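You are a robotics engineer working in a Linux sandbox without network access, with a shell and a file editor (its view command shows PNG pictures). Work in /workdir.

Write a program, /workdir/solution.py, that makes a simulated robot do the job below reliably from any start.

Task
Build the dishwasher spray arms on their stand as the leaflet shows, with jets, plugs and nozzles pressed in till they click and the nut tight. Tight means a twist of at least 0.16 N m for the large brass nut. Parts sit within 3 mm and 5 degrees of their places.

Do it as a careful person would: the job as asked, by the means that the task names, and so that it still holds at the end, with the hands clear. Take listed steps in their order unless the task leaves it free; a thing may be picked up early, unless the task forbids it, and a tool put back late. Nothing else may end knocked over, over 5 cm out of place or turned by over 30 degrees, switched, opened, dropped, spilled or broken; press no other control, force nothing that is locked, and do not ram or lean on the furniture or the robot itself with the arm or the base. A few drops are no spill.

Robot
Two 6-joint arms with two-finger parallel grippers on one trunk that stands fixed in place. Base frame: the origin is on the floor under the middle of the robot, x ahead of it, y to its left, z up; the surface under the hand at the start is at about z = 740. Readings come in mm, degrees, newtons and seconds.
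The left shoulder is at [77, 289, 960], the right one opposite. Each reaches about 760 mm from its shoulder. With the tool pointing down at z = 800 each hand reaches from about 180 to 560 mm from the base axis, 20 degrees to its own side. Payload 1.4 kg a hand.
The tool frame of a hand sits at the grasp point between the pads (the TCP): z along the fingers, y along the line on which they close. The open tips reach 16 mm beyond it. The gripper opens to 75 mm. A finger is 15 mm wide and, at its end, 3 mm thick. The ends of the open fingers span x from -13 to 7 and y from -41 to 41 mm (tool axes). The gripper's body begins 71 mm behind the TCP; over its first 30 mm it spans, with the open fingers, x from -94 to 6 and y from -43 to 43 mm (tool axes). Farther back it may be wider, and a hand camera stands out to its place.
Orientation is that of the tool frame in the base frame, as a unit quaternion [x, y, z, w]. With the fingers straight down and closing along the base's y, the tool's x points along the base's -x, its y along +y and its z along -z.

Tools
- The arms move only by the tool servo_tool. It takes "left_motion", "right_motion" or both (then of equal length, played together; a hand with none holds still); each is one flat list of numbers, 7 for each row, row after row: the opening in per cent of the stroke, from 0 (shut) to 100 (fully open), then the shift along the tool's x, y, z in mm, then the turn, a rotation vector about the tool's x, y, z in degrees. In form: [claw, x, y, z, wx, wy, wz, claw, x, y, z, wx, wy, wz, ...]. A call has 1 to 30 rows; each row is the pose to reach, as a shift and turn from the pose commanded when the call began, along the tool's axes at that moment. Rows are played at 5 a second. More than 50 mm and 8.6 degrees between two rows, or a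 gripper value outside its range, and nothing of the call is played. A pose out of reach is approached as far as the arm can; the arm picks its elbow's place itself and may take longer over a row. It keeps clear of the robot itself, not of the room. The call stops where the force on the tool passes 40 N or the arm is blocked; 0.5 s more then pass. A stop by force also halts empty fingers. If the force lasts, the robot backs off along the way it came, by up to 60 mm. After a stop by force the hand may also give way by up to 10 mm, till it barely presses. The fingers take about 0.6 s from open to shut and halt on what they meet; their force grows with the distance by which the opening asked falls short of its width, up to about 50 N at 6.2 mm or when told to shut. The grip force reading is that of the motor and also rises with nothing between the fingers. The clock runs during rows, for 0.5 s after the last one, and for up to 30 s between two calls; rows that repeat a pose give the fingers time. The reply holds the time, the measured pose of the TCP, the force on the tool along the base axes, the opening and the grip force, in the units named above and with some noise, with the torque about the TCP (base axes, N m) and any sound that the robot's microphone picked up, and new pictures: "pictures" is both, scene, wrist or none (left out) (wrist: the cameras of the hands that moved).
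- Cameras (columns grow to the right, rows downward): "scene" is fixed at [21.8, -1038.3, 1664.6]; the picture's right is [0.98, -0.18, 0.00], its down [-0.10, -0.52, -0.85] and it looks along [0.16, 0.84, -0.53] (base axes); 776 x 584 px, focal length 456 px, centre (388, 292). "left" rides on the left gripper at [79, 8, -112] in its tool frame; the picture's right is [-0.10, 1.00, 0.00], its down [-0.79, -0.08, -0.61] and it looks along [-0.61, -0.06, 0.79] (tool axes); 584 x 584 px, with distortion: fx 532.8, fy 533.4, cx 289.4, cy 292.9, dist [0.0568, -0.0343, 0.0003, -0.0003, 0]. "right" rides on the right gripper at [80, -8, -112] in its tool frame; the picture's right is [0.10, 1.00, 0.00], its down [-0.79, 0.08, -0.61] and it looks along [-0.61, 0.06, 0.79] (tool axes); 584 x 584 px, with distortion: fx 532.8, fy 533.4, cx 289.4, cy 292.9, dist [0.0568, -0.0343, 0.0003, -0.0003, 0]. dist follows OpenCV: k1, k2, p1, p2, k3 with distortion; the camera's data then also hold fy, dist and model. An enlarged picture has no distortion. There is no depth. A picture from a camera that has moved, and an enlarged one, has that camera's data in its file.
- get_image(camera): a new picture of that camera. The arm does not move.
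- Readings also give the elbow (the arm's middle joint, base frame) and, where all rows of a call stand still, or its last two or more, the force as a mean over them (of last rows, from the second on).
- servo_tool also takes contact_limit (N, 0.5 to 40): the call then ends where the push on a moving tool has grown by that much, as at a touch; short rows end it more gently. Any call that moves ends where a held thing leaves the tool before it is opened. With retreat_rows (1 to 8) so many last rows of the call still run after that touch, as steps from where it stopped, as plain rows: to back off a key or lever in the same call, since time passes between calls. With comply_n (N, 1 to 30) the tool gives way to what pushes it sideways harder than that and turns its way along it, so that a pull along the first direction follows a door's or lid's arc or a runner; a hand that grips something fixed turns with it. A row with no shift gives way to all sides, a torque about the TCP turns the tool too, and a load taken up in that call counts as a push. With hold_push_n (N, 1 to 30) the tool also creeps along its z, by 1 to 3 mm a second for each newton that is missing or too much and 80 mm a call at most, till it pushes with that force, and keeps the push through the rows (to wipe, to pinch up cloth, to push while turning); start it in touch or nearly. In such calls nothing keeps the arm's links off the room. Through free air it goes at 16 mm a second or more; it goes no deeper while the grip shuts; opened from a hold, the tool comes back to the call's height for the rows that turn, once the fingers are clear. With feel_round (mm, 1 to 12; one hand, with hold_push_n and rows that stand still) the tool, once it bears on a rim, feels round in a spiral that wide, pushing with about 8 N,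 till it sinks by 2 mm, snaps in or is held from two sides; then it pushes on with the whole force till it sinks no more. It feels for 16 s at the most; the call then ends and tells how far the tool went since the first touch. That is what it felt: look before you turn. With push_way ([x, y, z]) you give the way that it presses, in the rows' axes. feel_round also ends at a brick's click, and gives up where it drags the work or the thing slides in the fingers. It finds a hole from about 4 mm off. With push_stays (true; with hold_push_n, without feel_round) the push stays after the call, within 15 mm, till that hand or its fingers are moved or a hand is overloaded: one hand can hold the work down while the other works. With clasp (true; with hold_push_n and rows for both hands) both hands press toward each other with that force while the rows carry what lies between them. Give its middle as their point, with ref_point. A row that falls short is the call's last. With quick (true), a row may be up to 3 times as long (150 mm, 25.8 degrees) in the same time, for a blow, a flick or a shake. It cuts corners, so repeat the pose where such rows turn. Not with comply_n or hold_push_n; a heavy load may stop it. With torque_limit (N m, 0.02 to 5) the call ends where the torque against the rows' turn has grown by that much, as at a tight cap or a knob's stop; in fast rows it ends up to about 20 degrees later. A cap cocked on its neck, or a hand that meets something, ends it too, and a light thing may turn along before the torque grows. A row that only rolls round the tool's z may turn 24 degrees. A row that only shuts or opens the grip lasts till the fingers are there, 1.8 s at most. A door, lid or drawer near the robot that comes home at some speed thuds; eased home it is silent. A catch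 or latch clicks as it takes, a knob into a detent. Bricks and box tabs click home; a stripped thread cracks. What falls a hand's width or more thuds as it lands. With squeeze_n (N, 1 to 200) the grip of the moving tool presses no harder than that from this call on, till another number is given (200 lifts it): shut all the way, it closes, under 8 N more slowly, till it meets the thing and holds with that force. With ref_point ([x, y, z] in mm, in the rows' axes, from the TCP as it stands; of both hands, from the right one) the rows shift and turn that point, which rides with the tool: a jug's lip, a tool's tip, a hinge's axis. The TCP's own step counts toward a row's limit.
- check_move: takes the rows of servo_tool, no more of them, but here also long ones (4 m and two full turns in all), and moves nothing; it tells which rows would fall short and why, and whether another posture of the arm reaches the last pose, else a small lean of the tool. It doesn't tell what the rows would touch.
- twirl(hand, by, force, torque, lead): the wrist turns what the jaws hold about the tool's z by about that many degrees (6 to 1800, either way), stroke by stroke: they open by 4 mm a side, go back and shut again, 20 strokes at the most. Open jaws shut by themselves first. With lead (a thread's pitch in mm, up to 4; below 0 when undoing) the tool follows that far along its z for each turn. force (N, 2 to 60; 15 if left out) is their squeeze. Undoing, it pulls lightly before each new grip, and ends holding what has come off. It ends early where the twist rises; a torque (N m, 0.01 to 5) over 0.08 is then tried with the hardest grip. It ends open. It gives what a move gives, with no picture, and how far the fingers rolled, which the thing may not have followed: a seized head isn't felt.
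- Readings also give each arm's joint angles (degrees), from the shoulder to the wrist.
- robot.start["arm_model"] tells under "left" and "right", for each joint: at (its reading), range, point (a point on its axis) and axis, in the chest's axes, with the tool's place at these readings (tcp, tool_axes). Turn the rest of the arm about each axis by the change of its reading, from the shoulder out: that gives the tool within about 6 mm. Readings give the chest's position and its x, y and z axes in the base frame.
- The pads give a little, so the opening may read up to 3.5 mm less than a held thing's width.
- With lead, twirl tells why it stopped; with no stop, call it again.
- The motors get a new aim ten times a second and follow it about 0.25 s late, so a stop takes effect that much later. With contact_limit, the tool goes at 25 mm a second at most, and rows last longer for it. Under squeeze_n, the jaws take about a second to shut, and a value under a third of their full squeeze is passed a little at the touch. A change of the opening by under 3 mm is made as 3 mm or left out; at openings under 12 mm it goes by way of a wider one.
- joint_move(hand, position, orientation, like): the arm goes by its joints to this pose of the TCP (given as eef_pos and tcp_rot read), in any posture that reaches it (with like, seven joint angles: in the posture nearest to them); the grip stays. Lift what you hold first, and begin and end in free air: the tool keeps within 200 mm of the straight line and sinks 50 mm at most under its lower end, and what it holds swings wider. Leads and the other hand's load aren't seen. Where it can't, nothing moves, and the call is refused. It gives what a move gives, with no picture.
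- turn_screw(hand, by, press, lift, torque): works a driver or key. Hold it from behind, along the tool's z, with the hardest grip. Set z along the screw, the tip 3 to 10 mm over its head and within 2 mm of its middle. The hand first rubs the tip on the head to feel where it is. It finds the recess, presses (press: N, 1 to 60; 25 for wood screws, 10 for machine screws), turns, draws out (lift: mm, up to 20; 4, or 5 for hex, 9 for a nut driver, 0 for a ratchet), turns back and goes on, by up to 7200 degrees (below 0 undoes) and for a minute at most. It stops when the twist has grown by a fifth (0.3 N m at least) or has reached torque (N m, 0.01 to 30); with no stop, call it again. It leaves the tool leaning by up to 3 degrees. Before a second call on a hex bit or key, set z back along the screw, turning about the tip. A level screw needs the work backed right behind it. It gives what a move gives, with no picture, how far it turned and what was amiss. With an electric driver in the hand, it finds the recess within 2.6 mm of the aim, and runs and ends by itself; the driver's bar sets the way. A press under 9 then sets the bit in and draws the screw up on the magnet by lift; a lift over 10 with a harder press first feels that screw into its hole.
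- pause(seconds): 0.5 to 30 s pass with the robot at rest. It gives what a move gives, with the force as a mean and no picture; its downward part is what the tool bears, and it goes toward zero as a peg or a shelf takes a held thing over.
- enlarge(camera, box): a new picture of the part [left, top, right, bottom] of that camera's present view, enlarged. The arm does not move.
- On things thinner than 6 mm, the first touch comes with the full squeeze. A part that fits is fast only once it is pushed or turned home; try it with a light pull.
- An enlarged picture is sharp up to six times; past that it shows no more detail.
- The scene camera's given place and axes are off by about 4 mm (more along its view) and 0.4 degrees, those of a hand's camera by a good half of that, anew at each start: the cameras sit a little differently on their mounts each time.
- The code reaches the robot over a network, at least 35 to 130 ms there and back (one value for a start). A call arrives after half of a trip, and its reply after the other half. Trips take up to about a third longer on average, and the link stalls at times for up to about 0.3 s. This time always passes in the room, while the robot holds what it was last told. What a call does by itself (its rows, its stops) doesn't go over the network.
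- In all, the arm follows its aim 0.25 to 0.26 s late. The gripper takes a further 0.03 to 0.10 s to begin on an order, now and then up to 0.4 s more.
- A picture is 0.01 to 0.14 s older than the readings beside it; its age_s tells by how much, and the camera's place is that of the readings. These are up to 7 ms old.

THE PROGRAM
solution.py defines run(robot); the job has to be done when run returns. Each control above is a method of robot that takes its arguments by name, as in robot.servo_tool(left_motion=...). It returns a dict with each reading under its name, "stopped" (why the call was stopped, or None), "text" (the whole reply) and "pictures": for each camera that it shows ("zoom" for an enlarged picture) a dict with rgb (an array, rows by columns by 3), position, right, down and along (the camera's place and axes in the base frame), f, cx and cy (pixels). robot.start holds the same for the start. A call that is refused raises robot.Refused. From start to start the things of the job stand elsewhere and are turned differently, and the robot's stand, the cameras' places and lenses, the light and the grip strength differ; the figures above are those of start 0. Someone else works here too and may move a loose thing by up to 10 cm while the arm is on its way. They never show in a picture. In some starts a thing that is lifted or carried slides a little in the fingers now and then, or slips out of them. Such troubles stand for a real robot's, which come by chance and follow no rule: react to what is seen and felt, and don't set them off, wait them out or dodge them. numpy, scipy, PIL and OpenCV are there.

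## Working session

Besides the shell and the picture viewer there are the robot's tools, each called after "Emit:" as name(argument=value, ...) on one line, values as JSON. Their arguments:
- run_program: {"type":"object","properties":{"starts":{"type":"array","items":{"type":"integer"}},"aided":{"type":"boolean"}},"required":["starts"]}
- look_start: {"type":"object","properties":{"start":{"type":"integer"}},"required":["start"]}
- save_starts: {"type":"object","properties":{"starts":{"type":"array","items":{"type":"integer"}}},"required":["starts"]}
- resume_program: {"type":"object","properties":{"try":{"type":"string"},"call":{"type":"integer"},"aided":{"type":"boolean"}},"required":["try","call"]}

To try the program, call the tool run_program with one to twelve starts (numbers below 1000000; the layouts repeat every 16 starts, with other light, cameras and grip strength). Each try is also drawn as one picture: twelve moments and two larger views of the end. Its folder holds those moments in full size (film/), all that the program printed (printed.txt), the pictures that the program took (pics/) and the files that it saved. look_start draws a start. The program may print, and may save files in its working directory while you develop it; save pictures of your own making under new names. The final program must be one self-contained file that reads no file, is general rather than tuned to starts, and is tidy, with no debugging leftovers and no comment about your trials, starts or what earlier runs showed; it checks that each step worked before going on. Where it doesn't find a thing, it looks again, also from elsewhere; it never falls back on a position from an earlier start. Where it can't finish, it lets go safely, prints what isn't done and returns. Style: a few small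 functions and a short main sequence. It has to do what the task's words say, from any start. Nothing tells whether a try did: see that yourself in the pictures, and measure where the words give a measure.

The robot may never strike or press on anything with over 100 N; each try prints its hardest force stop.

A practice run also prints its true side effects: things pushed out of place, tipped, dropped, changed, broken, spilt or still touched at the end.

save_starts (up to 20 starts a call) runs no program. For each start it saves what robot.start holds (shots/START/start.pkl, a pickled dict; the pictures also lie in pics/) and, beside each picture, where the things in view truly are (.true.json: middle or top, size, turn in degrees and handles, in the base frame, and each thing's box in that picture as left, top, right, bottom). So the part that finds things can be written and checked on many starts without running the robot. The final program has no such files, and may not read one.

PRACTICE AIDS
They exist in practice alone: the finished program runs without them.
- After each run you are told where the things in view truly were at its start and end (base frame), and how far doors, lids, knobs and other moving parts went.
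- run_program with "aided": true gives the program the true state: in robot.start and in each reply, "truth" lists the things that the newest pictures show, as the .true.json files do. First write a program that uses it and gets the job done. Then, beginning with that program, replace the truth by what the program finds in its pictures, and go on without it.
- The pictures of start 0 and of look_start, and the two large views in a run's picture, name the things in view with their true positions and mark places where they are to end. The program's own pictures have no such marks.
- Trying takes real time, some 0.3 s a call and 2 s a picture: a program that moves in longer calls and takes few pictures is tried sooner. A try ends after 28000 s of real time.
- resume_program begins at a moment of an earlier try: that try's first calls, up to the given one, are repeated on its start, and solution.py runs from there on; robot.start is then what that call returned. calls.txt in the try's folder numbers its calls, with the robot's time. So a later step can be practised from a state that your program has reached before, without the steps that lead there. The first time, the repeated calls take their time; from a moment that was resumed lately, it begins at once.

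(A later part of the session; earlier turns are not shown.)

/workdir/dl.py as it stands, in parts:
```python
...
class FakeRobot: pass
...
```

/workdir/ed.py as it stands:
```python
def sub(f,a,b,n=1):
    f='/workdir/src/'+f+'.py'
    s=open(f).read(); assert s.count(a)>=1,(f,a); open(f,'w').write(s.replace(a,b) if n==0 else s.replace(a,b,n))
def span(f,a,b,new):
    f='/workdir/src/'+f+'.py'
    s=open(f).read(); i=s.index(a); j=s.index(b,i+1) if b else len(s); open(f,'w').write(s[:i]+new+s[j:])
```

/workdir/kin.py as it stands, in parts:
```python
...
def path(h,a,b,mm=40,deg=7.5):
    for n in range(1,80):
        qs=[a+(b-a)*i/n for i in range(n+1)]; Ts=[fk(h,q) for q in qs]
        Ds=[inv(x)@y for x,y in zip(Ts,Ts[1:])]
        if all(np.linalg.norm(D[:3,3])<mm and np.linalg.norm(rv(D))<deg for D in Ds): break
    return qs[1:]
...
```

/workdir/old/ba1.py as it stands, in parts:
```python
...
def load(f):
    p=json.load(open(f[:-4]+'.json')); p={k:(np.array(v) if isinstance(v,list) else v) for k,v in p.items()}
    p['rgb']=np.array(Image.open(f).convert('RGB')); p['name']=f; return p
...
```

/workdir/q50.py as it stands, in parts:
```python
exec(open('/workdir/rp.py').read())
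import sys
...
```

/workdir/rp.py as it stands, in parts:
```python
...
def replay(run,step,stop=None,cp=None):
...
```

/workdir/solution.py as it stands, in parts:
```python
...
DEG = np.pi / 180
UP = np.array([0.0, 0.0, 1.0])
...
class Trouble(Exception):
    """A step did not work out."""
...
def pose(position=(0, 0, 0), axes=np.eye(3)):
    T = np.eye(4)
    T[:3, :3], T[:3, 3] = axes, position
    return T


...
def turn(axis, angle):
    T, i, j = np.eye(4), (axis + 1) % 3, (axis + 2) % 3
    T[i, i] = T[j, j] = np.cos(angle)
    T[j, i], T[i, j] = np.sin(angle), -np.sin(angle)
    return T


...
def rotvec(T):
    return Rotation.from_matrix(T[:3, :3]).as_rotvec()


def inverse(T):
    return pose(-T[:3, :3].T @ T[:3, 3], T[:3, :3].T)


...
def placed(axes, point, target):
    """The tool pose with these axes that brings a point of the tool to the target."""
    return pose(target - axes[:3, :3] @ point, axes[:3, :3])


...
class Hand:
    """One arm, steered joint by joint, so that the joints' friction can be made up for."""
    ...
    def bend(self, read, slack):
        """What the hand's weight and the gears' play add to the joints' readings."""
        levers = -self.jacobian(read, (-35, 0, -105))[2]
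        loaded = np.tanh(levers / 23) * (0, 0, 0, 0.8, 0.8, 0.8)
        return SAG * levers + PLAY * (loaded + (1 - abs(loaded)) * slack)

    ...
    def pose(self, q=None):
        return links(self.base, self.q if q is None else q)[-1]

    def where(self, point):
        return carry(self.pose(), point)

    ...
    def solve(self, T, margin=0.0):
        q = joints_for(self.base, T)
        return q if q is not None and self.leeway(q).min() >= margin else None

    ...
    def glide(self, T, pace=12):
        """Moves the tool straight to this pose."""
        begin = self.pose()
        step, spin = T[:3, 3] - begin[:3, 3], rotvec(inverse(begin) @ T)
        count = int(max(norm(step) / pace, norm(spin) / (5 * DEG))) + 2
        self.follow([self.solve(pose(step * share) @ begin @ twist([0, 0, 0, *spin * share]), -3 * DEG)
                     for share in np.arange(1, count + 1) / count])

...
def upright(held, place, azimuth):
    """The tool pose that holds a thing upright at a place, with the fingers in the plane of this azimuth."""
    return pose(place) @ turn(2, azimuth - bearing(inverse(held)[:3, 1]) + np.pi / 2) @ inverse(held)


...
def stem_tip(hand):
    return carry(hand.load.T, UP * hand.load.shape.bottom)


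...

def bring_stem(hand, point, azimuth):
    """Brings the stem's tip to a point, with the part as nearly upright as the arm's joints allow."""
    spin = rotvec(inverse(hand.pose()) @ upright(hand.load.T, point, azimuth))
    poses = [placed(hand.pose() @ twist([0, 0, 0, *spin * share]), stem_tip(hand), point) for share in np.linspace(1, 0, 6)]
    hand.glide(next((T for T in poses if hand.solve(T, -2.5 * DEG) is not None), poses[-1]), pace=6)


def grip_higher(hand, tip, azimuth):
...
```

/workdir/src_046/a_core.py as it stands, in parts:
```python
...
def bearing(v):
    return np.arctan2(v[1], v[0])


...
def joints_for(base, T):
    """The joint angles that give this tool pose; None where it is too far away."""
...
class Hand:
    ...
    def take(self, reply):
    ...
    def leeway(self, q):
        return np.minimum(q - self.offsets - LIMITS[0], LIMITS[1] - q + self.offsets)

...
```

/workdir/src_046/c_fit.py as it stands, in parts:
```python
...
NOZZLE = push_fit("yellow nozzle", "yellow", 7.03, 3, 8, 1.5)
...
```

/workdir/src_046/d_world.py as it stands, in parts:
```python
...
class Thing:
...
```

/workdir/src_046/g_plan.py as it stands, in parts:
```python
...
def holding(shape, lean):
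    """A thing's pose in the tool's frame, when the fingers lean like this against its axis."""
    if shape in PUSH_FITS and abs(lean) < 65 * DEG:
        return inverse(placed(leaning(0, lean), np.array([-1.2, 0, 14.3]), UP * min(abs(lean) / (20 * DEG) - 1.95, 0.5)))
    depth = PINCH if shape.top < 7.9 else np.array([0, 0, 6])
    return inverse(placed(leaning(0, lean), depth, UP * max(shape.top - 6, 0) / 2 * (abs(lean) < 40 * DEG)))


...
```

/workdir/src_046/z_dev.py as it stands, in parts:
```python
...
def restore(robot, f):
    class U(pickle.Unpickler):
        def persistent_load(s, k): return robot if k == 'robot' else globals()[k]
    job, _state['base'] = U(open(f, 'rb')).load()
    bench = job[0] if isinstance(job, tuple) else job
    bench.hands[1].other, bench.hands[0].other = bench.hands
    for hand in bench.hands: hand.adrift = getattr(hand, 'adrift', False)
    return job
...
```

```bash
cd /workdir && mkdir -p src_047 && cp src/*.py src_047/ && cat src/[a-w]_*.py | grep -v '#D$' > solution.py && cat > chk.py <<'EOF'
import ast,builtins,symtable,re,collections
src=open('solution.py').read(); tree=ast.parse(src); compile(src,'s','exec')
g={}; exec(src,g)
def walk(t):
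    for s in t.get_symbols():
        if s.is_referenced() and s.is_global() and s.get_name() not in g and not hasattr(builtins,s.get_name()): print('UNDEFINED',t.get_name(),s.get_name())
        if t.get_type()=='function' and s.is_assigned() and not s.is_referenced() and s.get_name()!='_' and not any(s.get_name() in [x.get_name() for x in allsyms(c)] for c in t.get_children()): print('unused local',t.get_name(),s.get_name())
    for c in t.get_children(): walk(c)
def allsyms(t): return list(t.get_symbols())+[s for c in t.get_children() for s in allsyms(c)]
walk(symtable.symtable(src,'s','exec'))
words=collections.Counter(re.findall(r'\w+',src))
for n in ast.walk(tree):
    if isinstance(n,(ast.FunctionDef,ast.ClassDef)) and words[n.name]<2: print('unused',n.name)
    if isinstance(n,ast.While): print('while',n.lineno,ast.unparse(n.test)[:90])
    if isinstance(n,ast.Import):
        for a in n.names:
            if words[a.asname or a.name]<2: print('unused import',a.name)
    if isinstance(n,ast.Attribute) and isinstance(n.ctx,ast.Store) and words[n.attr]<2: print('attr',n.attr)
for k in g:
    if k.isupper() and words[k]<2: print('unused const',k)
print(re.findall(r'open\(|pickle|truth|note\(|_state|print\(',src), len(src.splitlines()), max(map(len,src.splitlines())))
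EOF
timeout 60 python chk.py; head -22 solution.py; cat > q51.py <<'EOF'
exec(open('/workdir/rp.py').read())
class Hit(BaseException): pass
_gh=grip_higher
def grip_higher(*a):
    global A
    A=a; raise Hit
def note(*a):
    if a[0] in('lack','TROUBLE'): print(*a)
try: replay('046_start104',18,900)
except Hit: pass
def play(self,aims,**lim): self.aim=self.sent=list(aims)[-1]
Hand.play=play
def follow(self,path,**lim):
    if any(q is None for q in path): raise Trouble('reach')
    self.read=path[-1]-self.offsets-self.bend(path[-1]-self.offsets,self.slack); print('tip',self.where(stem_tip(self)).round(1),(self.pose()@self.load.T)[:2,2]/DEG)
Hand.follow=follow
def settle(self,T,*a,**k): self.follow([self.solve(T,-5*DEG)]); return 0.2
Hand.settle=settle
def refit_load(*a): pass
h=A[0]; print(h.where(stem_tip(h)),A[1]); _gh(*A); print(h.load.place)
h.load.T=pose(h.load.place)@turn(1,-6*DEG)@pose(axes=h.load.T[:3,:3])
bring_stem(h,A[1]+UP*3,A[2]); bring_stem(h,A[1]+UP*28,A[2])
EOF
timeout 80 python q51.py 2>&1 | tail -20
```

```text
UNDEFINED top x
UNDEFINED top z
UNDEFINED top thick
UNDEFINED top y
UNDEFINED top v
UNDEFINED top count
UNDEFINED top way
UNDEFINED top side
UNDEFINED top n
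unused local sink lever
unused local descend aim
unused local descend onward
unused local push goal
unused local fingertips edge
unused local shared_features sift
unused local errors weight
unused local edge_points eye
unused local edge_points polygon
unused local find_edges along
unused local fit weights
unused local recognise contrast
unused local raised T
unused local raised back
unused local tool_poses middle
unused local tool_poses roll
unused local __init__ cost
unused local clear_spots hull
unused local bear_down way
unused local bring_stem spin
unused local measure_nut score
while 1654 way > 8 and in_the_way(stand.place + toward * way)
while 2151 failures < 9
while 247 aims
while 943 len(path) < 12 and self.clearance(path[-1]) < margin
while 249 aims and len(rows) <= 30 and (norm(rows[-1][3:]) < 160)
['print(', 'print(', 'print('] 2188 144
"""Builds the dishwasher spray arms on their stand, in the order of the leaflet.

Lengths are in mm, angles in radians, and poses are 4 x 4 matrices in the base frame.
"""
import collections
import contextlib
import itertools

import cv2
import numpy as np
from scipy.spatial.transform import Rotation

cv2.setNumThreads(1)

DEG = np.pi / 180
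UP = np.array([0.0, 0.0, 1.0])
TABLE = 740.0


class Trouble(Exception):
    """A step did not work out."""

lack 0.7563520782006695
tip [582.6 149.  839. ] [-5.16  3.97]
[-1.12 -0.   13.8 ]
tip [581.5 148.6 848.5] [-0.38  1.81]
Traceback (most recent call last):
  File "/workdir/q51.py", line 22, in <module>
    bring_stem(h,A[1]+UP*3,A[2]); bring_stem(h,A[1]+UP*28,A[2])
                                  ~~~~~~~~~~^^^^^^^^^^^^^^^^^^^
  File "/workdir/src/i_build.py", line 382, in bring_stem
    hand.glide(next((T for T in poses if hand.solve(T, -2.5 * DEG) is not None), poses[-1]), pace=6)
    ~~~~~~~~~~^^^^^^^^^^^^^^^^^^^^^^^^^^^^^^^^^^^^^^^^^^^^^^^^^^^^^^^^^^^^^^^^^^^^^^^^^^^^^^^^^^^^^^
  File "/workdir/src/a_core.py", line 310, in glide
    self.follow([self.solve(pose(step * share) @ begin @ twist([0, 0, 0, *spin * share]), -3 * DEG)
    ~~~~~~~~~~~^^^^^^^^^^^^^^^^^^^^^^^^^^^^^^^^^^^^^^^^^^^^^^^^^^^^^^^^^^^^^^^^^^^^^^^^^^^^^^^^^^^^
  File "/workdir/q51.py", line 14, in follow
    if any(q is None for q in path): raise Trouble('reach')
                                     ^^^^^^^^^^^^^^^^^^^^^^
Trouble: reach
```

```bash
cd /workdir && cat > e49.py <<'EOF'
from ed import *
span('i_build','    spin = rotvec(inverse(hand.pose()) @ upright(hand.load.T, point, azimuth))','def grip_higher','''    axes = upright(hand.load.T, point, azimuth)
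    poses = [placed(axes @ turn(1, tilt * DEG), stem_tip(hand), point) for tilt in sorted(range(-16, 17), key=abs)]
    hand.glide(next((T for T in poses if hand.solve(T, -2.5 * DEG) is not None), poses[0]), pace=6)


''')
EOF
python e49.py; timeout 60 python q51.py 2>&1 | tail -14; cat src/[a-w]_*.py | grep -v '#D$' > solution.py; timeout 30 python chk.py | grep -v 'unused local\|top [a-z]*$'; cp src/*.py src_047/; cp solution.py final_047.py
```

```text
    bring_stem(h,A[1]+UP*3,A[2]); bring_stem(h,A[1]+UP*28,A[2])
    ~~~~~~~~~~^^^^^^^^^^^^^^^^^^
  File "/workdir/src/i_build.py", line 382, in bring_stem
    hand.glide(next((T for T in poses if hand.solve(T, -2.5 * DEG) is not None), poses[0]), pace=6)
    ~~~~~~~~~~^^^^^^^^^^^^^^^^^^^^^^^^^^^^^^^^^^^^^^^^^^^^^^^^^^^^^^^^^^^^^^^^^^^^^^^^^^^^^^^^^^^^^
  File "/workdir/src/a_core.py", line 310, in glide
    self.follow([self.solve(pose(step * share) @ begin @ twist([0, 0, 0, *spin * share]), -3 * DEG)
    ~~~~~~~~~~~^^^^^^^^^^^^^^^^^^^^^^^^^^^^^^^^^^^^^^^^^^^^^^^^^^^^^^^^^^^^^^^^^^^^^^^^^^^^^^^^^^^^
                 for share in np.arange(1, count + 1) / count])
                 ^^^^^^^^^^^^^^^^^^^^^^^^^^^^^^^^^^^^^^^^^^^^^^
  File "/workdir/q51.py", line 14, in follow
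    if any(q is None for q in path): raise Trouble('reach')
                                     ^^^^^^^^^^^^^^^^^^^^^^
Trouble: reach
while 1654 way > 8 and in_the_way(stand.place + toward * way)
while 2151 failures < 9
while 247 aims
while 943 len(path) < 12 and self.clearance(path[-1]) < margin
while 249 aims and len(rows) <= 30 and (norm(rows[-1][3:]) < 160)
['print(', 'print(', 'print('] 2188 144
```

```bash
cd /workdir && sed -i '$d' q51.py && cat >> q51.py <<'EOF'
print('now',(h.q/DEG).round(0),(h.leeway(h.q)/DEG).round(0))
for ht in (3,28):
  for t in (-12,-8,-4,0,4,8,12):
    q=joints_for(h.base,placed(upright(h.load.T,A[1],A[2])@turn(1,t*DEG),stem_tip(h),A[1]+UP*ht)); print(ht,t,None if q is None else (h.leeway(q)/DEG).round(0))
EOF
timeout 60 python q51.py 2>&1 | tail -24
```

```text
(no output)
```

```bash
cd /workdir && cat > q52.py <<'EOF'
exec(open('/workdir/dl.py').read())
d='/workdir/runs/046_start104'; L=pickle.load(open(d+'/log.pkl','rb')); B,_=restore(FakeRobot(),d+'/cp_18.pkl'); h=B.hands[0]
h.take([o for n,k,o in L[:858] if n=='servo_tool'][-1])
T=holding(NOZZLE,-46*DEG); h.load=Thing(NOZZLE,pose((1.2,0,13))@turn(1,-6*DEG)@pose(axes=T[:3,:3]))
az=bearing(h.pose()[:3,1])-np.pi/2; p=h.where(stem_tip(h))
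print('now',(h.q/DEG).round(0),(h.leeway(h.q)/DEG).round(0))
for ht in (8,33):
  for t in (-12,-8,-4,0,4,8,12):
    q=joints_for(h.base,placed(upright(h.load.T,p,az)@turn(1,t*DEG),stem_tip(h),p+UP*ht)); print(ht,t,None if q is None else (h.leeway(q)/DEG).round(0))
  for t in (-20,-10,10,20):
    q=joints_for(h.base,placed(upright(h.load.T,p,az+t*DEG),stem_tip(h),p+UP*ht)); print(ht,'az',t,None if q is None else (h.leeway(q)/DEG).round(0))
EOF
timeout 20 python q52.py 2>&1 | tail -24
```

```text
now [-34.  64. -35.  55.  48.  88.] [76. 36. 15. 27. 32. 20.]
8 -12 [78. 30. -5.  9. 40. 18.]
8 -8 [77. 29. -4.  9. 36. 19.]
8 -4 [76. 28. -4. 10. 32. 20.]
8 0 [75. 26. -4.  9. 28. 21.]
8 4 [75. 24. -6.  9. 24. 23.]
8 8 [74. 22. -8.  8. 20. 25.]
8 12 [ 74.  18. -11.   5.  16.  26.]
8 az -20 [ 76.  51.  46.  60.  32. -11.]
8 az -10 [75. 42. 27. 38. 29.  5.]
8 az 10 None
8 az 20 None
33 -12 [ 78.  30. -11.   3.  40.  18.]
33 -8 [77. 29. -9.  4. 36. 19.]
33 -4 [76. 28. -8.  5. 32. 20.]
33 0 [75. 27. -8.  5. 28. 21.]
33 4 [75. 25. -9.  5. 24. 23.]
33 8 [ 74.  23. -10.   4.  20.  25.]
33 12 [ 74.  20. -13.   2.  16.  26.]
33 az -20 [ 76.  54.  45.  56.  32. -11.]
33 az -10 [75. 44. 26. 34. 29.  5.]
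33 az 10 None
33 az 20 None
```

```bash
cd /workdir && cat > e50.py <<'EOF'
from ed import *
span('i_build','def bring_stem','def grip_higher','''def bring_stem(hand, point, azimuth):
    """Holds the part upright with its tip at a point; the hand turns about it if the arm's reach calls for that."""
    poses = [placed(upright(hand.load.T, point, azimuth + aside * DEG), stem_tip(hand), point) for aside in sorted(range(-20, 21), key=abs)]
    hand.glide(next((T for T in poses if hand.solve(T, -DEG) is not None), poses[0]), pace=6)


''')
EOF
python e50.py; sed -i '/^for ht/,$d' q52.py; cat >> q52.py <<'EOF'
def note(*a): print(*a)
def play(self,aims,**lim): self.aim=self.sent=list(aims)[-1]
Hand.play=play
def follow(self,path,**lim):
    if any(q is None for q in path): raise Trouble('reach')
    self.read=path[-1]-self.offsets-self.bend(path[-1]-self.offsets,self.slack); print('tip',(self.where(stem_tip(self))-p).round(1),((self.pose()@self.load.T)[:2,2]/DEG).round(1),round(bearing(self.pose()[:3,1])/DEG))
Hand.follow=follow
def settle(self,T,*a,**k): self.follow([self.solve(T,-5*DEG)]); return 0.2
Hand.settle=settle
def refit_load(*a): pass
grip_higher(h,p+UP*4,az); bring_stem(h,p+UP*8,az); bring_stem(h,p+UP*33,az)
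EOF
timeout 20 python q52.py 2>&1 | tail; cat src/[a-w]_*.py | grep -v '#D$' > solution.py; timeout 30 python chk.py | grep -v 'unused local\|top [a-z]*$\|^while'; cp src/*.py src_047/; cp solution.py final_047.py
```

```text
now [-34.  64. -35.  55.  48.  88.] [76. 36. 15. 27. 32. 20.]
tip [-0.  0.  4.] [ 0. -0.] -34
lack 3.1915857265794907
tip [-0.1  0.   7. ] [ 0. -0.] -34
lack 0.19843381130732976
tip [-0.   0.   1.5] [-3.8  7.6] -33
tip [-0.  0.  8.] [ 0. -0.] -34
tip [-0.  0. 33.] [ 0. -0.] -35
['print(', 'print(', 'print('] 2187 144
```

Emit:
run_program(starts=[116,117,118,119,120,121,122,123,124,125])

```text
start 116: the program ran to its end; ended at 1903 s after 1091 calls; force stops 0; side effects: none; picture: runs/048_start116/film.png
truly, at the start (base frame, mm): spray arm stand middle [526.0, -27.0, 812.0], turned 171.0 degrees; white bearing ring middle [397.0, -292.0, 753.0], turned 12.0 degrees; steel wash arm middle [386.0, -49.0, 765.0], turned -94.0 degrees; orange spacer middle [320.0, -266.0, 755.0], turned -1.0 degrees; green rinse arm middle [322.0, -67.0, 762.0], turned -98.0 degrees; white bearing ring middle [511.0, -441.0, 752.0], turned -8.0 degrees; blue wash jet middle [492.0, 207.0, 756.0], turned 162.0 degrees; blue wash jet middle [382.0, 301.0, 756.0], turned -147.0 degrees; blue wash jet middle [555.0, 323.0, 756.0], turned -145.0 degrees; blue wash jet middle [423.0, 306.0, 756.0], turned -141.0 degrees; blue wash jet middle [633.0, 282.0, 748.0], turned 45.0 degrees; blue wash jet middle [540.0, 147.0, 756.0], turned -115.0 degrees; red end plug middle [356.0, 144.0, 750.0], turned 84.0 degrees; red end plug middle [393.0, 172.0, 758.0], turned 176.0 degrees; yellow rinse nozzle middle [475.0, -397.0, 755.0], turned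 121.0 degrees; yellow rinse nozzle middle [438.0, -352.0, 755.0], turned 73.0 degrees
truly, at the end (base frame, mm): spray arm stand middle [526.0, -27.0, 812.0], turned 171.0 degrees; white bearing ring middle [526.0, -27.0, 863.0], turned -43.0 degrees; steel wash arm middle [526.0, -26.0, 801.0], turned -18.0 degrees; orange spacer middle [526.0, -27.0, 827.0], turned 94.0 degrees; green rinse arm middle [526.0, -26.0, 850.0], turned -19.0 degrees; white bearing ring middle [526.0, -27.0, 785.0], turned 109.0 degrees; blue wash jet middle [486.0, -14.0, 809.0], turned 107.0 degrees; blue wash jet middle [597.0, -49.0, 809.0], turned -137.0 degrees; blue wash jet middle [627.0, -59.0, 809.0], turned 77.0 degrees; blue wash jet middle [425.0, 6.0, 810.0], turned 73.0 degrees; blue wash jet middle [566.0, -39.0, 810.0], turned -110.0 degrees; blue wash jet middle [456.0, -4.0, 809.0], turned 84.0 degrees; red end plug middle [656.0, -68.0, 809.0], turned -130.0 degrees; yellow rinse nozzle middle [469.0, -7.0, 856.0], turned -27.0 degrees; yellow rinse nozzle middle [639.0, -65.0, 857.0], turned 72.0 degrees; yellow rinse nozzle middle [583.0, -45.0, 856.0], turned -1.0 degrees
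Trouble: the fingers do not get round the blue jet.
Trouble: the nut does not go on the thread.

start 117: the program ran to its end; ended at 1009 s after 490 calls; force stops 0; side effects: none; picture: runs/048_start117/film.png
truly, at the start (base frame, mm): spray arm stand middle [490.0, 1.0, 812.0], turned -71.0 degrees; white bearing ring middle [340.0, -219.0, 753.0], turned 126.0 degrees; steel wash arm middle [338.0, -12.0, 765.0], turned -88.0 degrees; orange spacer middle [502.0, -427.0, 755.0], turned -15.0 degrees; green rinse arm middle [275.0, -14.0, 762.0], turned -88.0 degrees; white bearing ring middle [524.0, -331.0, 753.0], turned 110.0 degrees; blue wash jet middle [295.0, 339.0, 748.0], turned 81.0 degrees; blue wash jet middle [497.0, 365.0, 756.0], turned -54.0 degrees; blue wash jet middle [347.0, 232.0, 756.0], turned -92.0 degrees; blue wash jet middle [345.0, 416.0, 748.0], turned 85.0 degrees; blue wash jet middle [379.0, 371.0, 756.0], turned 38.0 degrees; red end plug middle [426.0, 428.0, 750.0], turned 131.0 degrees; yellow rinse nozzle middle [362.0, -293.0, 755.0], turned 51.0 degrees; yellow rinse nozzle middle [281.0, -283.0, 747.0], turned 86.0 degrees; yellow rinse nozzle middle [398.0, -331.0, 755.0], turned -63.0 degrees; yellow rinse nozzle middle [540.0, -275.0, 747.0], turned -70.0 degrees
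truly, at the end (base frame, mm): spray arm stand middle [490.0, 1.0, 812.0], turned -71.0 degrees; steel wash arm middle [490.0, 1.0, 801.0], turned -135.0 degrees; orange spacer middle [502.0, -427.0, 755.0], turned -15.0 degrees; green rinse arm middle [275.0, -14.0, 762.0], turned -88.0 degrees; white bearing ring middle [524.0, -331.0, 753.0], turned 110.0 degrees; blue wash jet middle [295.0, 339.0, 748.0], turned 81.0 degrees; blue wash jet middle [497.0, 365.0, 756.0], turned -54.0 degrees; blue wash jet middle [453.0, 241.0, 756.0], turned 169.0 degrees; blue wash jet middle [347.0, 232.0, 756.0], turned -92.0 degrees; blue wash jet middle [345.0, 416.0, 748.0], turned 85.0 degrees; blue wash jet middle [379.0, 371.0, 756.0], turned 38.0 degrees; red end plug middle [513.0, 285.0, 758.0], turned -147.0 degrees; red end plug middle [426.0, 428.0, 750.0], turned 131.0 degrees; yellow rinse nozzle middle [443.0, -291.0, 755.0], turned -82.0 degrees; yellow rinse nozzle middle [281.0, -283.0, 747.0], turned 86.0 degrees; yellow rinse nozzle middle [398.0, -331.0, 755.0], turned -63.0 degrees
Trouble: the steel wash arm does not sit in its place.
Trouble: no way was found to take the steel wash arm.
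Trouble: no way was found to take the steel wash arm.
Trouble: no way was found to take the steel wash arm.
Trouble: the steel wash arm is not where it was.
Trouble: the steel wash arm is not where it was.
Trouble: the steel wash arm is not where it was.
Trouble: the steel wash arm is not where it was.
Trouble: the steel wash arm is not where it was.
Not done: the wash arm, jet 1, jet 2, jet 3, jet 4, jet 5, jet 6, plug 1, plug 2, the spacer, the rinse arm, nozzle 1, nozzle 2, nozzle 3, nozzle 4, lining up the arms, the upper ring, the nut, tightening the nut, lining up the arms again

start 118: the program ran to its end; ended at 1915 s after 1058 calls; force stops 0; side effects: none; picture: runs/048_start118/film.png
truly, at the start (base frame, mm): spray arm stand middle [456.0, 159.0, 812.0], turned -91.0 degrees; white bearing ring middle [277.0, -279.0, 745.0], turned 45.0 degrees; steel wash arm middle [338.0, 140.0, 765.0], turned -90.0 degrees; orange spacer middle [268.0, -64.0, 755.0], turned 169.0 degrees; green rinse arm middle [275.0, 140.0, 762.0], turned -90.0 degrees; white bearing ring middle [364.0, -132.0, 753.0], turned -76.0 degrees; blue wash jet middle [358.0, 347.0, 756.0], turned -1.0 degrees; blue wash jet middle [376.0, 454.0, 756.0], turned 9.0 degrees; blue wash jet middle [324.0, 512.0, 756.0], turned 1.0 degrees; blue wash jet middle [269.0, 398.0, 748.0], turned 39.0 degrees; blue wash jet middle [521.0, 417.0, 750.0], turned 14.0 degrees; red end plug middle [491.0, 518.0, 758.0], turned -20.0 degrees; red end plug middle [510.0, 375.0, 758.0], turned -52.0 degrees; yellow rinse nozzle middle [537.0, -231.0, 747.0], turned 117.0 degrees; yellow rinse nozzle middle [414.0, -284.0, 747.0], turned -176.0 degrees; rinse nozzle board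 middle [420.0, -150.0, 750.0], turned -90.0 degrees
truly, at the end (base frame, mm): spray arm stand middle [456.0, 159.0, 812.0], turned -91.0 degrees; white bearing ring middle [455.0, 160.0, 863.0], turned 146.0 degrees; steel wash arm middle [456.0, 160.0, 801.0], turned -113.0 degrees; orange spacer middle [456.0, 160.0, 827.0], turned 171.0 degrees; green rinse arm middle [455.0, 159.0, 850.0], turned 67.0 degrees; white bearing ring middle [456.0, 159.0, 785.0], turned 27.0 degrees; blue wash jet middle [473.0, 199.0, 809.0], turned 152.0 degrees; blue wash jet middle [415.0, 62.0, 810.0], turned 41.0 degrees; blue wash jet middle [497.0, 258.0, 809.0], turned -174.0 degrees; blue wash jet middle [485.0, 228.0, 809.0], turned 169.0 degrees; blue wash jet middle [440.0, 121.0, 809.0], turned 84.0 degrees; blue wash jet middle [428.0, 92.0, 809.0], turned -145.0 degrees; red end plug middle [509.0, 285.0, 809.0], turned -51.0 degrees; red end plug middle [404.0, 35.0, 809.0], turned 42.0 degrees; yellow rinse nozzle middle [479.0, 214.0, 856.0], turned -51.0 degrees; yellow rinse nozzle middle [503.0, 269.0, 856.0], turned -14.0 degrees
Trouble: a yellow nozzle does not click in.

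start 119: the program ran to its end; ended at 2045 s after 1104 calls; force stops 0; side effects: none; picture: runs/048_start119/film.png
truly, at the start (base frame, mm): spray arm stand middle [484.0, -54.0, 812.0], turned -163.0 degrees; white bearing ring middle [495.0, -423.0, 745.0], turned 110.0 degrees; steel wash arm middle [338.0, -10.0, 765.0], turned -90.0 degrees; orange spacer middle [268.0, -318.0, 755.0], turned -150.0 degrees; green rinse arm middle [275.0, -10.0, 762.0], turned -90.0 degrees; white bearing ring middle [367.0, -217.0, 753.0], turned 29.0 degrees; blue wash jet middle [297.0, 287.0, 750.0], turned 179.0 degrees; blue wash jet middle [384.0, 201.0, 756.0], turned 168.0 degrees; blue wash jet middle [584.0, 408.0, 748.0], turned -163.0 degrees; blue wash jet middle [439.0, 194.0, 756.0], turned -175.0 degrees; blue wash jet middle [440.0, 336.0, 756.0], turned -13.0 degrees; blue wash jet middle [378.0, 331.0, 756.0], turned 162.0 degrees; red end plug middle [334.0, 211.0, 758.0], turned -162.0 degrees; red end plug middle [548.0, 239.0, 750.0], turned -26.0 degrees; yellow rinse nozzle middle [288.0, -242.0, 747.0], turned -120.0 degrees; yellow rinse nozzle middle [392.0, -451.0, 747.0], turned 144.0 degrees
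truly, at the end (base frame, mm): spray arm stand middle [484.0, -54.0, 812.0], turned -163.0 degrees; white bearing ring middle [484.0, -54.0, 863.0], turned -147.0 degrees; steel wash arm middle [485.0, -54.0, 801.0], turned -66.0 degrees; orange spacer middle [484.0, -53.0, 827.0], turned 143.0 degrees; green rinse arm middle [485.0, -54.0, 850.0], turned 114.0 degrees; blue wash jet middle [442.0, 43.0, 809.0], turned -154.0 degrees; blue wash jet middle [502.0, -92.0, 809.0], turned -145.0 degrees; blue wash jet middle [455.0, 14.0, 809.0], turned -95.0 degrees; blue wash jet middle [468.0, -15.0, 809.0], turned 97.0 degrees; red end plug middle [430.0, 71.0, 809.0], turned -157.0 degrees; large brass nut middle [484.0, -54.0, 875.0], turned -65.0 degrees; wash jet board middle [408.0, 277.0, 750.0], turned -95.0 degrees; rinse nozzle board middle [419.0, -291.0, 750.0], turned -93.0 degrees
Trouble: the fingers do not get round the yellow nozzle.
Trouble: the fingers missed the yellow nozzle.
Trouble: the fingers do not get round the yellow nozzle.
Trouble: the right arm was stopped in row 6 (right hand): the held thing left the tool; the commanded pose is now the measured one.

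start 120: the program ran to its end; ended at 1501 s after 864 calls; force stops 0; side effects: none; picture: runs/048_start120/film.png
truly, at the start (base frame, mm): spray arm stand middle [657.0, 105.0, 812.0], turned 7.0 degrees; white bearing ring middle [414.0, -171.0, 745.0], turned 74.0 degrees; steel wash arm middle [486.0, 49.0, 765.0], turned -95.0 degrees; orange spacer middle [431.0, -284.0, 755.0], turned -159.0 degrees; green rinse arm middle [424.0, 55.0, 762.0], turned -95.0 degrees; white bearing ring middle [592.0, -305.0, 753.0], turned -103.0 degrees; blue wash jet middle [459.0, 375.0, 748.0], turned -121.0 degrees; blue wash jet middle [513.0, 411.0, 756.0], turned -21.0 degrees; blue wash jet middle [450.0, 310.0, 750.0], turned -162.0 degrees; blue wash jet middle [683.0, 379.0, 748.0], turned -7.0 degrees; blue wash jet middle [544.0, 296.0, 756.0], turned -91.0 degrees; red end plug middle [479.0, 261.0, 758.0], turned -36.0 degrees; red end plug middle [577.0, 257.0, 758.0], turned 90.0 degrees; yellow rinse nozzle middle [527.0, -371.0, 747.0], turned -146.0 degrees; yellow rinse nozzle middle [481.0, -367.0, 747.0], turned -136.0 degrees; yellow rinse nozzle middle [437.0, -233.0, 747.0], turned -43.0 degrees
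truly, at the end (base frame, mm): spray arm stand middle [623.0, 101.0, 812.0], turned -2.0 degrees; white bearing ring middle [623.0, 101.0, 785.0], turned 116.0 degrees; steel wash arm middle [624.0, 101.0, 801.0], turned -40.0 degrees; orange spacer middle [623.0, 102.0, 827.0], turned 139.0 degrees; green rinse arm middle [623.0, 102.0, 850.0], turned -105.0 degrees; blue wash jet middle [680.0, 54.0, 809.0], turned -159.0 degrees; blue wash jet middle [705.0, 34.0, 809.0], turned -180.0 degrees; blue wash jet middle [542.0, 169.0, 809.0], turned 61.0 degrees; blue wash jet middle [591.0, 128.0, 809.0], turned 91.0 degrees; blue wash jet middle [656.0, 75.0, 809.0], turned 5.0 degrees; blue wash jet middle [567.0, 149.0, 809.0], turned 51.0 degrees; red end plug middle [728.0, 14.0, 809.0], turned -124.0 degrees; red end plug middle [519.0, 188.0, 809.0], turned 81.0 degrees; yellow rinse nozzle middle [446.0, -69.0, 755.0], turned -170.0 degrees; yellow rinse nozzle middle [654.0, 218.0, 857.0], turned -81.0 degrees; yellow rinse nozzle middle [592.0, -14.0, 856.0], turned 161.0 degrees
truly, parts that move: brown carton left wall turns from 90 (shut) to 0 (open) degrees: 2 at the start, 2 to 2 on the way, 2 at the end; brown carton left bottom flap turns from 90 (shut) to 0 (open) degrees: 0 at the start, 0 to 0 on the way, 0 at the end
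Trouble: the green rinse arm is not where it was.
Trouble: a yellow nozzle does not click in.
Trouble: the green rinse arm cannot be turned.
Trouble: the green rinse arm cannot be turned.
Trouble: the green rinse arm cannot be turned.
Trouble: the green rinse arm cannot be turned.
Trouble: the green rinse arm cannot be turned.
Trouble: the green rinse arm cannot be turned.
Trouble: the green rinse arm cannot be turned.
Not done: nozzle 3, nozzle 4, lining up the arms, the upper ring, the nut, tightening the nut, lining up the arms again

start 121: the program ran to its end; ended at 2043 s after 1181 calls; force stops 0; side effects: none; picture: runs/048_start121/film.png
truly, at the start (base frame, mm): spray arm stand middle [527.0, -66.0, 812.0], turned -86.0 degrees; white bearing ring middle [428.0, -466.0, 749.0], turned -16.0 degrees; steel wash arm middle [386.0, -63.0, 765.0], turned -85.0 degrees; orange spacer middle [502.0, -481.0, 755.0], turned -64.0 degrees; green rinse arm middle [313.0, -26.0, 762.0], turned -87.0 degrees; white bearing ring middle [324.0, -316.0, 745.0], turned -153.0 degrees; blue wash jet middle [440.0, 284.0, 756.0], turned -114.0 degrees; blue wash jet middle [527.0, 213.0, 756.0], turned -31.0 degrees; blue wash jet middle [511.0, 161.0, 756.0], turned -9.0 degrees; blue wash jet middle [480.0, 326.0, 756.0], turned -86.0 degrees; blue wash jet middle [481.0, 142.0, 756.0], turned -1.0 degrees; blue wash jet middle [399.0, 339.0, 748.0], turned 121.0 degrees; red end plug middle [571.0, 303.0, 758.0], turned -11.0 degrees; red end plug middle [385.0, 206.0, 750.0], turned -144.0 degrees; yellow rinse nozzle middle [433.0, -339.0, 755.0], turned -14.0 degrees; yellow rinse nozzle middle [500.0, -437.0, 755.0], turned 112.0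 degrees
truly, at the end (base frame, mm): spray arm stand middle [527.0, -66.0, 812.0], turned -86.0 degrees; steel wash arm middle [528.0, -66.0, 801.0], turned -51.0 degrees; orange spacer middle [527.0, -65.0, 827.0], turned 11.0 degrees; green rinse arm middle [528.0, -67.0, 850.0], turned 129.0 degrees; white bearing ring middle [527.0, -67.0, 863.0], turned 176.0 degrees; blue wash jet middle [594.0, -149.0, 810.0], turned -19.0 degrees; blue wash jet middle [502.0, -33.0, 809.0], turned -122.0 degrees; blue wash jet middle [574.0, -124.0, 810.0], turned 25.0 degrees; blue wash jet middle [482.0, -8.0, 809.0], turned -137.0 degrees; blue wash jet middle [462.0, 17.0, 809.0], turned -97.0 degrees; blue wash jet middle [554.0, -99.0, 809.0], turned 148.0 degrees; red end plug middle [443.0, 41.0, 809.0], turned 161.0 degrees; red end plug middle [613.0, -172.0, 809.0], turned -40.0 degrees; yellow rinse nozzle middle [565.0, -113.0, 857.0], turned -159.0 degrees; yellow rinse nozzle middle [452.0, 26.0, 856.0], turned -141.0 degrees; yellow rinse nozzle middle [603.0, -160.0, 857.0], turned -67.0 degrees
Trouble: a yellow nozzle does not click in.
Trouble: a yellow nozzle does not click in.

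start 122: the program ran to its end; ended at 2212 s after 1277 calls; force stops 0; side effects: none; picture: runs/048_start122/film.png
truly, at the start (base frame, mm): spray arm stand middle [531.0, 53.0, 812.0], turned -77.0 degrees; white bearing ring middle [517.0, -326.0, 745.0], turned 110.0 degrees; steel wash arm middle [386.0, 82.0, 765.0], turned -84.0 degrees; orange spacer middle [327.0, -223.0, 755.0], turned -102.0 degrees; green rinse arm middle [324.0, 75.0, 762.0], turned -84.0 degrees; white bearing ring middle [357.0, -323.0, 745.0], turned -37.0 degrees; blue wash jet middle [411.0, 459.0, 756.0], turned 174.0 degrees; blue wash jet middle [361.0, 473.0, 748.0], turned -76.0 degrees; blue wash jet middle [492.0, 372.0, 756.0], turned 152.0 degrees; blue wash jet middle [549.0, 412.0, 756.0], turned -84.0 degrees; blue wash jet middle [511.0, 452.0, 756.0], turned -127.0 degrees; blue wash jet middle [476.0, 329.0, 756.0], turned -149.0 degrees; red end plug middle [427.0, 378.0, 758.0], turned 85.0 degrees; red end plug middle [392.0, 299.0, 758.0], turned -133.0 degrees; yellow rinse nozzle middle [403.0, -136.0, 755.0], turned -69.0 degrees; yellow rinse nozzle middle [383.0, -196.0, 755.0], turned -89.0 degrees
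truly, at the end (base frame, mm): spray arm stand middle [531.0, 53.0, 812.0], turned -77.0 degrees; white bearing ring middle [530.0, 54.0, 863.0], turned -102.0 degrees; steel wash arm middle [532.0, 53.0, 801.0], turned -51.0 degrees; orange spacer middle [532.0, 53.0, 827.0], turned -115.0 degrees; green rinse arm middle [531.0, 54.0, 850.0], turned -51.0 degrees; white bearing ring middle [531.0, 53.0, 785.0], turned 85.0 degrees; blue wash jet middle [505.0, 86.0, 809.0], turned 53.0 degrees; blue wash jet middle [598.0, -29.0, 809.0], turned -164.0 degrees; blue wash jet middle [465.0, 136.0, 809.0], turned -96.0 degrees; blue wash jet middle [485.0, 111.0, 809.0], turned 170.0 degrees; blue wash jet middle [558.0, 20.0, 810.0], turned 103.0 degrees; blue wash jet middle [578.0, -4.0, 809.0], turned 9.0 degrees; red end plug middle [446.0, 159.0, 809.0], turned 39.0 degrees; red end plug middle [617.0, -53.0, 809.0], turned -39.0 degrees; yellow rinse nozzle middle [569.0, 7.0, 856.0], turned 23.0 degrees; yellow rinse nozzle middle [456.0, 148.0, 856.0], turned -95.0 degrees
Trouble: the fingers do not get round the blue jet.
Trouble: the left arm was stopped in row 4 (left hand): the held thing left the tool; the commanded pose is now the measured one.
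Trouble: the left arm cannot reach that far.
Trouble: the blue jet is not held properly.
Trouble: the fingers do not get round the orange spacer.
Trouble: a yellow nozzle does not click in.

start 123: the program ran to its end; ended at 1722 s after 980 calls; force stops 0; side effects: none; picture: runs/048_start123/film.png
truly, at the start (base frame, mm): spray arm stand middle [474.0, -70.0, 812.0], turned -97.0 degrees; white bearing ring middle [268.0, -350.0, 745.0], turned -128.0 degrees; steel wash arm middle [338.0, -60.0, 765.0], turned -90.0 degrees; orange spacer middle [431.0, -347.0, 763.0], turned -111.0 degrees; green rinse arm middle [254.0, -31.0, 759.0], turned -95.0 degrees; white bearing ring middle [269.0, -458.0, 745.0], turned -169.0 degrees; blue wash jet middle [440.0, 370.0, 748.0], turned -79.0 degrees; blue wash jet middle [504.0, 195.0, 756.0], turned -158.0 degrees; blue wash jet middle [333.0, 319.0, 756.0], turned -76.0 degrees; blue wash jet middle [439.0, 283.0, 756.0], turned -160.0 degrees; blue wash jet middle [259.0, 265.0, 748.0], turned 41.0 degrees; red end plug middle [555.0, 161.0, 750.0], turned -133.0 degrees; yellow rinse nozzle middle [511.0, -408.0, 755.0], turned 41.0 degrees; yellow rinse nozzle middle [429.0, -499.0, 747.0], turned 34.0 degrees; yellow rinse nozzle middle [467.0, -470.0, 747.0], turned 28.0 degrees; yellow rinse nozzle middle [428.0, -479.0, 747.0], turned 93.0 degrees
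truly, at the end (base frame, mm): spray arm stand middle [474.0, -70.0, 812.0], turned -97.0 degrees; white bearing ring middle [474.0, -71.0, 863.0], turned -109.0 degrees; steel wash arm middle [474.0, -70.0, 801.0], turned -69.0 degrees; orange spacer middle [474.0, -70.0, 827.0], turned -22.0 degrees; green rinse arm middle [474.0, -69.0, 850.0], turned -70.0 degrees; blue wash jet middle [436.0, 29.0, 811.0], turned 106.0 degrees; blue wash jet middle [512.0, -169.0, 809.0], turned 27.0 degrees; blue wash jet middle [448.0, -1.0, 809.0], turned -111.0 degrees; blue wash jet middle [489.0, -109.0, 809.0], turned 143.0 degrees; blue wash jet middle [459.0, -31.0, 809.0], turned -145.0 degrees; blue wash jet middle [501.0, -139.0, 809.0], turned 82.0 degrees; red end plug middle [523.0, -197.0, 809.0], turned -142.0 degrees; red end plug middle [426.0, 57.0, 809.0], turned -66.0 degrees; yellow rinse nozzle middle [495.0, -126.0, 856.0], turned -130.0 degrees; yellow rinse nozzle middle [516.0, -182.0, 856.0], turned -129.0 degrees; large brass nut middle [474.0, -70.0, 876.0], turned -73.0 degrees

start 124: the program ran to its end; ended at 2197 s after 1233 calls; force stops 1, the hardest at 42 N; side effects: none; picture: runs/048_start124/film.png
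truly, at the start (base frame, mm): spray arm stand middle [528.0, -74.0, 812.0], turned -21.0 degrees; white bearing ring middle [496.0, -222.0, 753.0], turned -156.0 degrees; steel wash arm middle [391.0, -29.0, 765.0], turned -90.0 degrees; orange spacer middle [595.0, -244.0, 753.0], turned -85.0 degrees; green rinse arm middle [328.0, -29.0, 762.0], turned -90.0 degrees; white bearing ring middle [321.0, -337.0, 745.0], turned -147.0 degrees; blue wash jet middle [408.0, 408.0, 748.0], turned -87.0 degrees; blue wash jet middle [590.0, 228.0, 748.0], turned -72.0 degrees; blue wash jet middle [452.0, 280.0, 756.0], turned -79.0 degrees; blue wash jet middle [407.0, 197.0, 756.0], turned 33.0 degrees; red end plug middle [564.0, 416.0, 750.0], turned 84.0 degrees; red end plug middle [480.0, 194.0, 758.0], turned 19.0 degrees; yellow rinse nozzle middle [344.0, -288.0, 747.0], turned -80.0 degrees; yellow rinse nozzle middle [459.0, -424.0, 747.0], turned -84.0 degrees; yellow rinse nozzle middle [377.0, -433.0, 747.0], turned 154.0 degrees; yellow rinse nozzle middle [334.0, -241.0, 747.0], turned -139.0 degrees
truly, at the end (base frame, mm): spray arm stand middle [528.0, -74.0, 812.0], turned -21.0 degrees; steel wash arm middle [529.0, -74.0, 801.0], turned 162.0 degrees; orange spacer middle [528.0, -74.0, 827.0], turned -61.0 degrees; green rinse arm middle [529.0, -74.0, 850.0], turned -15.0 degrees; white bearing ring middle [528.0, -75.0, 863.0], turned 166.0 degrees; blue wash jet middle [599.0, -97.0, 809.0], turned 178.0 degrees; blue wash jet middle [428.0, -42.0, 810.0], turned -126.0 degrees; blue wash jet middle [489.0, -61.0, 809.0], turned -108.0 degrees; blue wash jet middle [630.0, -106.0, 809.0], turned 100.0 degrees; blue wash jet middle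 [569.0, -87.0, 809.0], turned -51.0 degrees; red end plug middle [399.0, -33.0, 809.0], turned -51.0 degrees; red end plug middle [659.0, -115.0, 809.0], turned -135.0 degrees; yellow rinse nozzle middle [587.0, -90.0, 857.0], turned -96.0 degrees; yellow rinse nozzle middle [413.0, -43.0, 856.0], turned -49.0 degrees; large brass nut middle [528.0, -74.0, 875.0], turned 100.0 degrees; rinse nozzle board middle [470.0, -300.0, 750.0], turned -90.0 degrees
Trouble: the fingers do not get round the orange spacer.
Trouble: the left arm was stopped in row 1 (left hand): the force on the tool passed its limit at 42 N (the readings are from after the stop); the commanded pose is now the measured one.
Trouble: the fingers do not get round the orange spacer.
Trouble: the fingers do not get round the orange spacer.
Trouble: the fingers do not get round the orange spacer.
Trouble: the fingers do not get round the orange spacer.

start 125: the program ran to its end; ended at 1841 s after 1084 calls; force stops 0; side effects: none; picture: runs/048_start125/film.png
truly, at the start (base frame, mm): spray arm stand middle [515.0, 49.0, 812.0], turned -97.0 degrees; white bearing ring middle [527.0, -425.0, 745.0], turned 48.0 degrees; steel wash arm middle [388.0, -10.0, 765.0], turned -90.0 degrees; orange spacer middle [310.0, -418.0, 755.0], turned 74.0 degrees; green rinse arm middle [325.0, -10.0, 762.0], turned -90.0 degrees; white bearing ring middle [438.0, -295.0, 753.0], turned 36.0 degrees; blue wash jet middle [431.0, 338.0, 756.0], turned 141.0 degrees; blue wash jet middle [361.0, 310.0, 748.0], turned 69.0 degrees; blue wash jet middle [450.0, 192.0, 756.0], turned -85.0 degrees; blue wash jet middle [389.0, 358.0, 756.0], turned -43.0 degrees; blue wash jet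 middle [584.0, 216.0, 750.0], turned -9.0 degrees; red end plug middle [334.0, 193.0, 750.0], turned 12.0 degrees; yellow rinse nozzle middle [335.0, -356.0, 747.0], turned -63.0 degrees; yellow rinse nozzle middle [509.0, -210.0, 755.0], turned -167.0 degrees; yellow rinse nozzle middle [309.0, -239.0, 747.0], turned 33.0 degrees; yellow rinse nozzle middle [369.0, -435.0, 747.0], turned -46.0 degrees
truly, at the end (base frame, mm): spray arm stand middle [515.0, 49.0, 812.0], turned -97.0 degrees; white bearing ring middle [515.0, 49.0, 863.0], turned 164.0 degrees; steel wash arm middle [516.0, 49.0, 801.0], turned -48.0 degrees; orange spacer middle [516.0, 50.0, 827.0], turned -166.0 degrees; green rinse arm middle [515.0, 50.0, 850.0], turned -47.0 degrees; white bearing ring middle [516.0, 49.0, 785.0], turned 8.0 degrees; blue wash jet middle [466.0, 104.0, 809.0], turned 28.0 degrees; blue wash jet middle [544.0, 18.0, 809.0], turned -91.0 degrees; blue wash jet middle [445.0, 128.0, 809.0], turned -100.0 degrees; blue wash jet middle [587.0, -30.0, 810.0], turned 161.0 degrees; blue wash jet middle [488.0, 80.0, 809.0], turned -155.0 degrees; blue wash jet middle [566.0, -6.0, 809.0], turned 25.0 degrees; red end plug middle [607.0, -52.0, 809.0], turned -108.0 degrees; red end plug middle [425.0, 150.0, 809.0], turned -73.0 degrees; yellow rinse nozzle middle [597.0, -38.0, 856.0], turned -178.0 degrees; yellow rinse nozzle middle [434.0, 138.0, 856.0], turned -119.0 degrees
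Trouble: the yellow nozzle cannot be brought over its hole.
```

```bash
cd /workdir; cmp solution.py final_047.py; ls -dt runs/*/ | head -10
```

```text
runs/048_start122/
runs/048_start121/
runs/048_start124/
runs/048_start119/
runs/048_start118/
runs/048_start116/
runs/048_start125/
runs/048_start123/
runs/048_start120/
runs/048_start117/
```

```bash
cd /workdir && ls runs/048_start117 runs/048_start117/film; grep -n 'enlarge\|get_image' runs/048_start117/calls.txt | sed -n '85,120p' | cut -c1-110; ls runs/048_start117/pics/*.png | wc -l; ls runs/048_start120/pics/*.png | wc -l; python - <<'EOF'
import cv2,numpy as np,glob
ims=[]
for s in range(116,126):
    im=cv2.imread(f'runs/048_start{s}/film.png'); print(s,im.shape) if s==116 else 0
    h,w=im.shape[:2]; c=im[int(h*0.6):]; c=cv2.resize(c,(900,int(c.shape[0]*900/w)),interpolation=cv2.INTER_AREA); cv2.putText(c,str(s),(5,25),0,.9,(0,0,255),2); ims.append(c)
cv2.imwrite('v/m.png',np.vstack([np.hstack(ims[i:i+2]) for i in range(0,10,2)]))
EOF
```

```text
runs/048_start117:
calls.txt
film
film.png
pics
printed.txt
solution.py

runs/048_start117/film:
00_0s.png
01_27s.png
02_100s.png
03_133s.png
04_173s.png
05_248s.png
06_310s.png
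07_438s.png
08_554s.png
09_686s.png
10_945s.png
11_1009s.png
199:199 443.2 s enlarge
200:200 443.5 s enlarge
203:203 453.8 s get_image
204:204 454.4 s enlarge
206:206 459.5 s get_image
209:209 469.5 s get_image
211:211 473.3 s get_image
212:212 473.9 s enlarge
215:215 482.4 s get_image
216:216 483.1 s enlarge
218:218 486.7 s get_image
219:219 487.2 s enlarge
220:220 489.0 s enlarge
221:221 489.6 s enlarge
222:222 490.2 s enlarge
224:224 495.2 s get_image
226:226 499.1 s get_image
228:228 502.3 s get_image
229:229 502.9 s enlarge
231:231 506.4 s get_image
233:233 509.4 s get_image
235:235 512.3 s get_image
238:238 520.6 s get_image
240:240 523.7 s get_image
242:242 526.8 s get_image
244:244 532.1 s enlarge
246:246 537.3 s get_image
248:248 540.7 s get_image
250:250 545.7 s get_image
251:251 546.2 s enlarge
253:253 548.9 s get_image
255:255 553.6 s get_image
256:256 554.1 s enlarge
257:257 554.4 s enlarge
259:259 559.5 s get_image
261:261 563.5 s get_image
250
217
116 (1000, 1280, 3)
```

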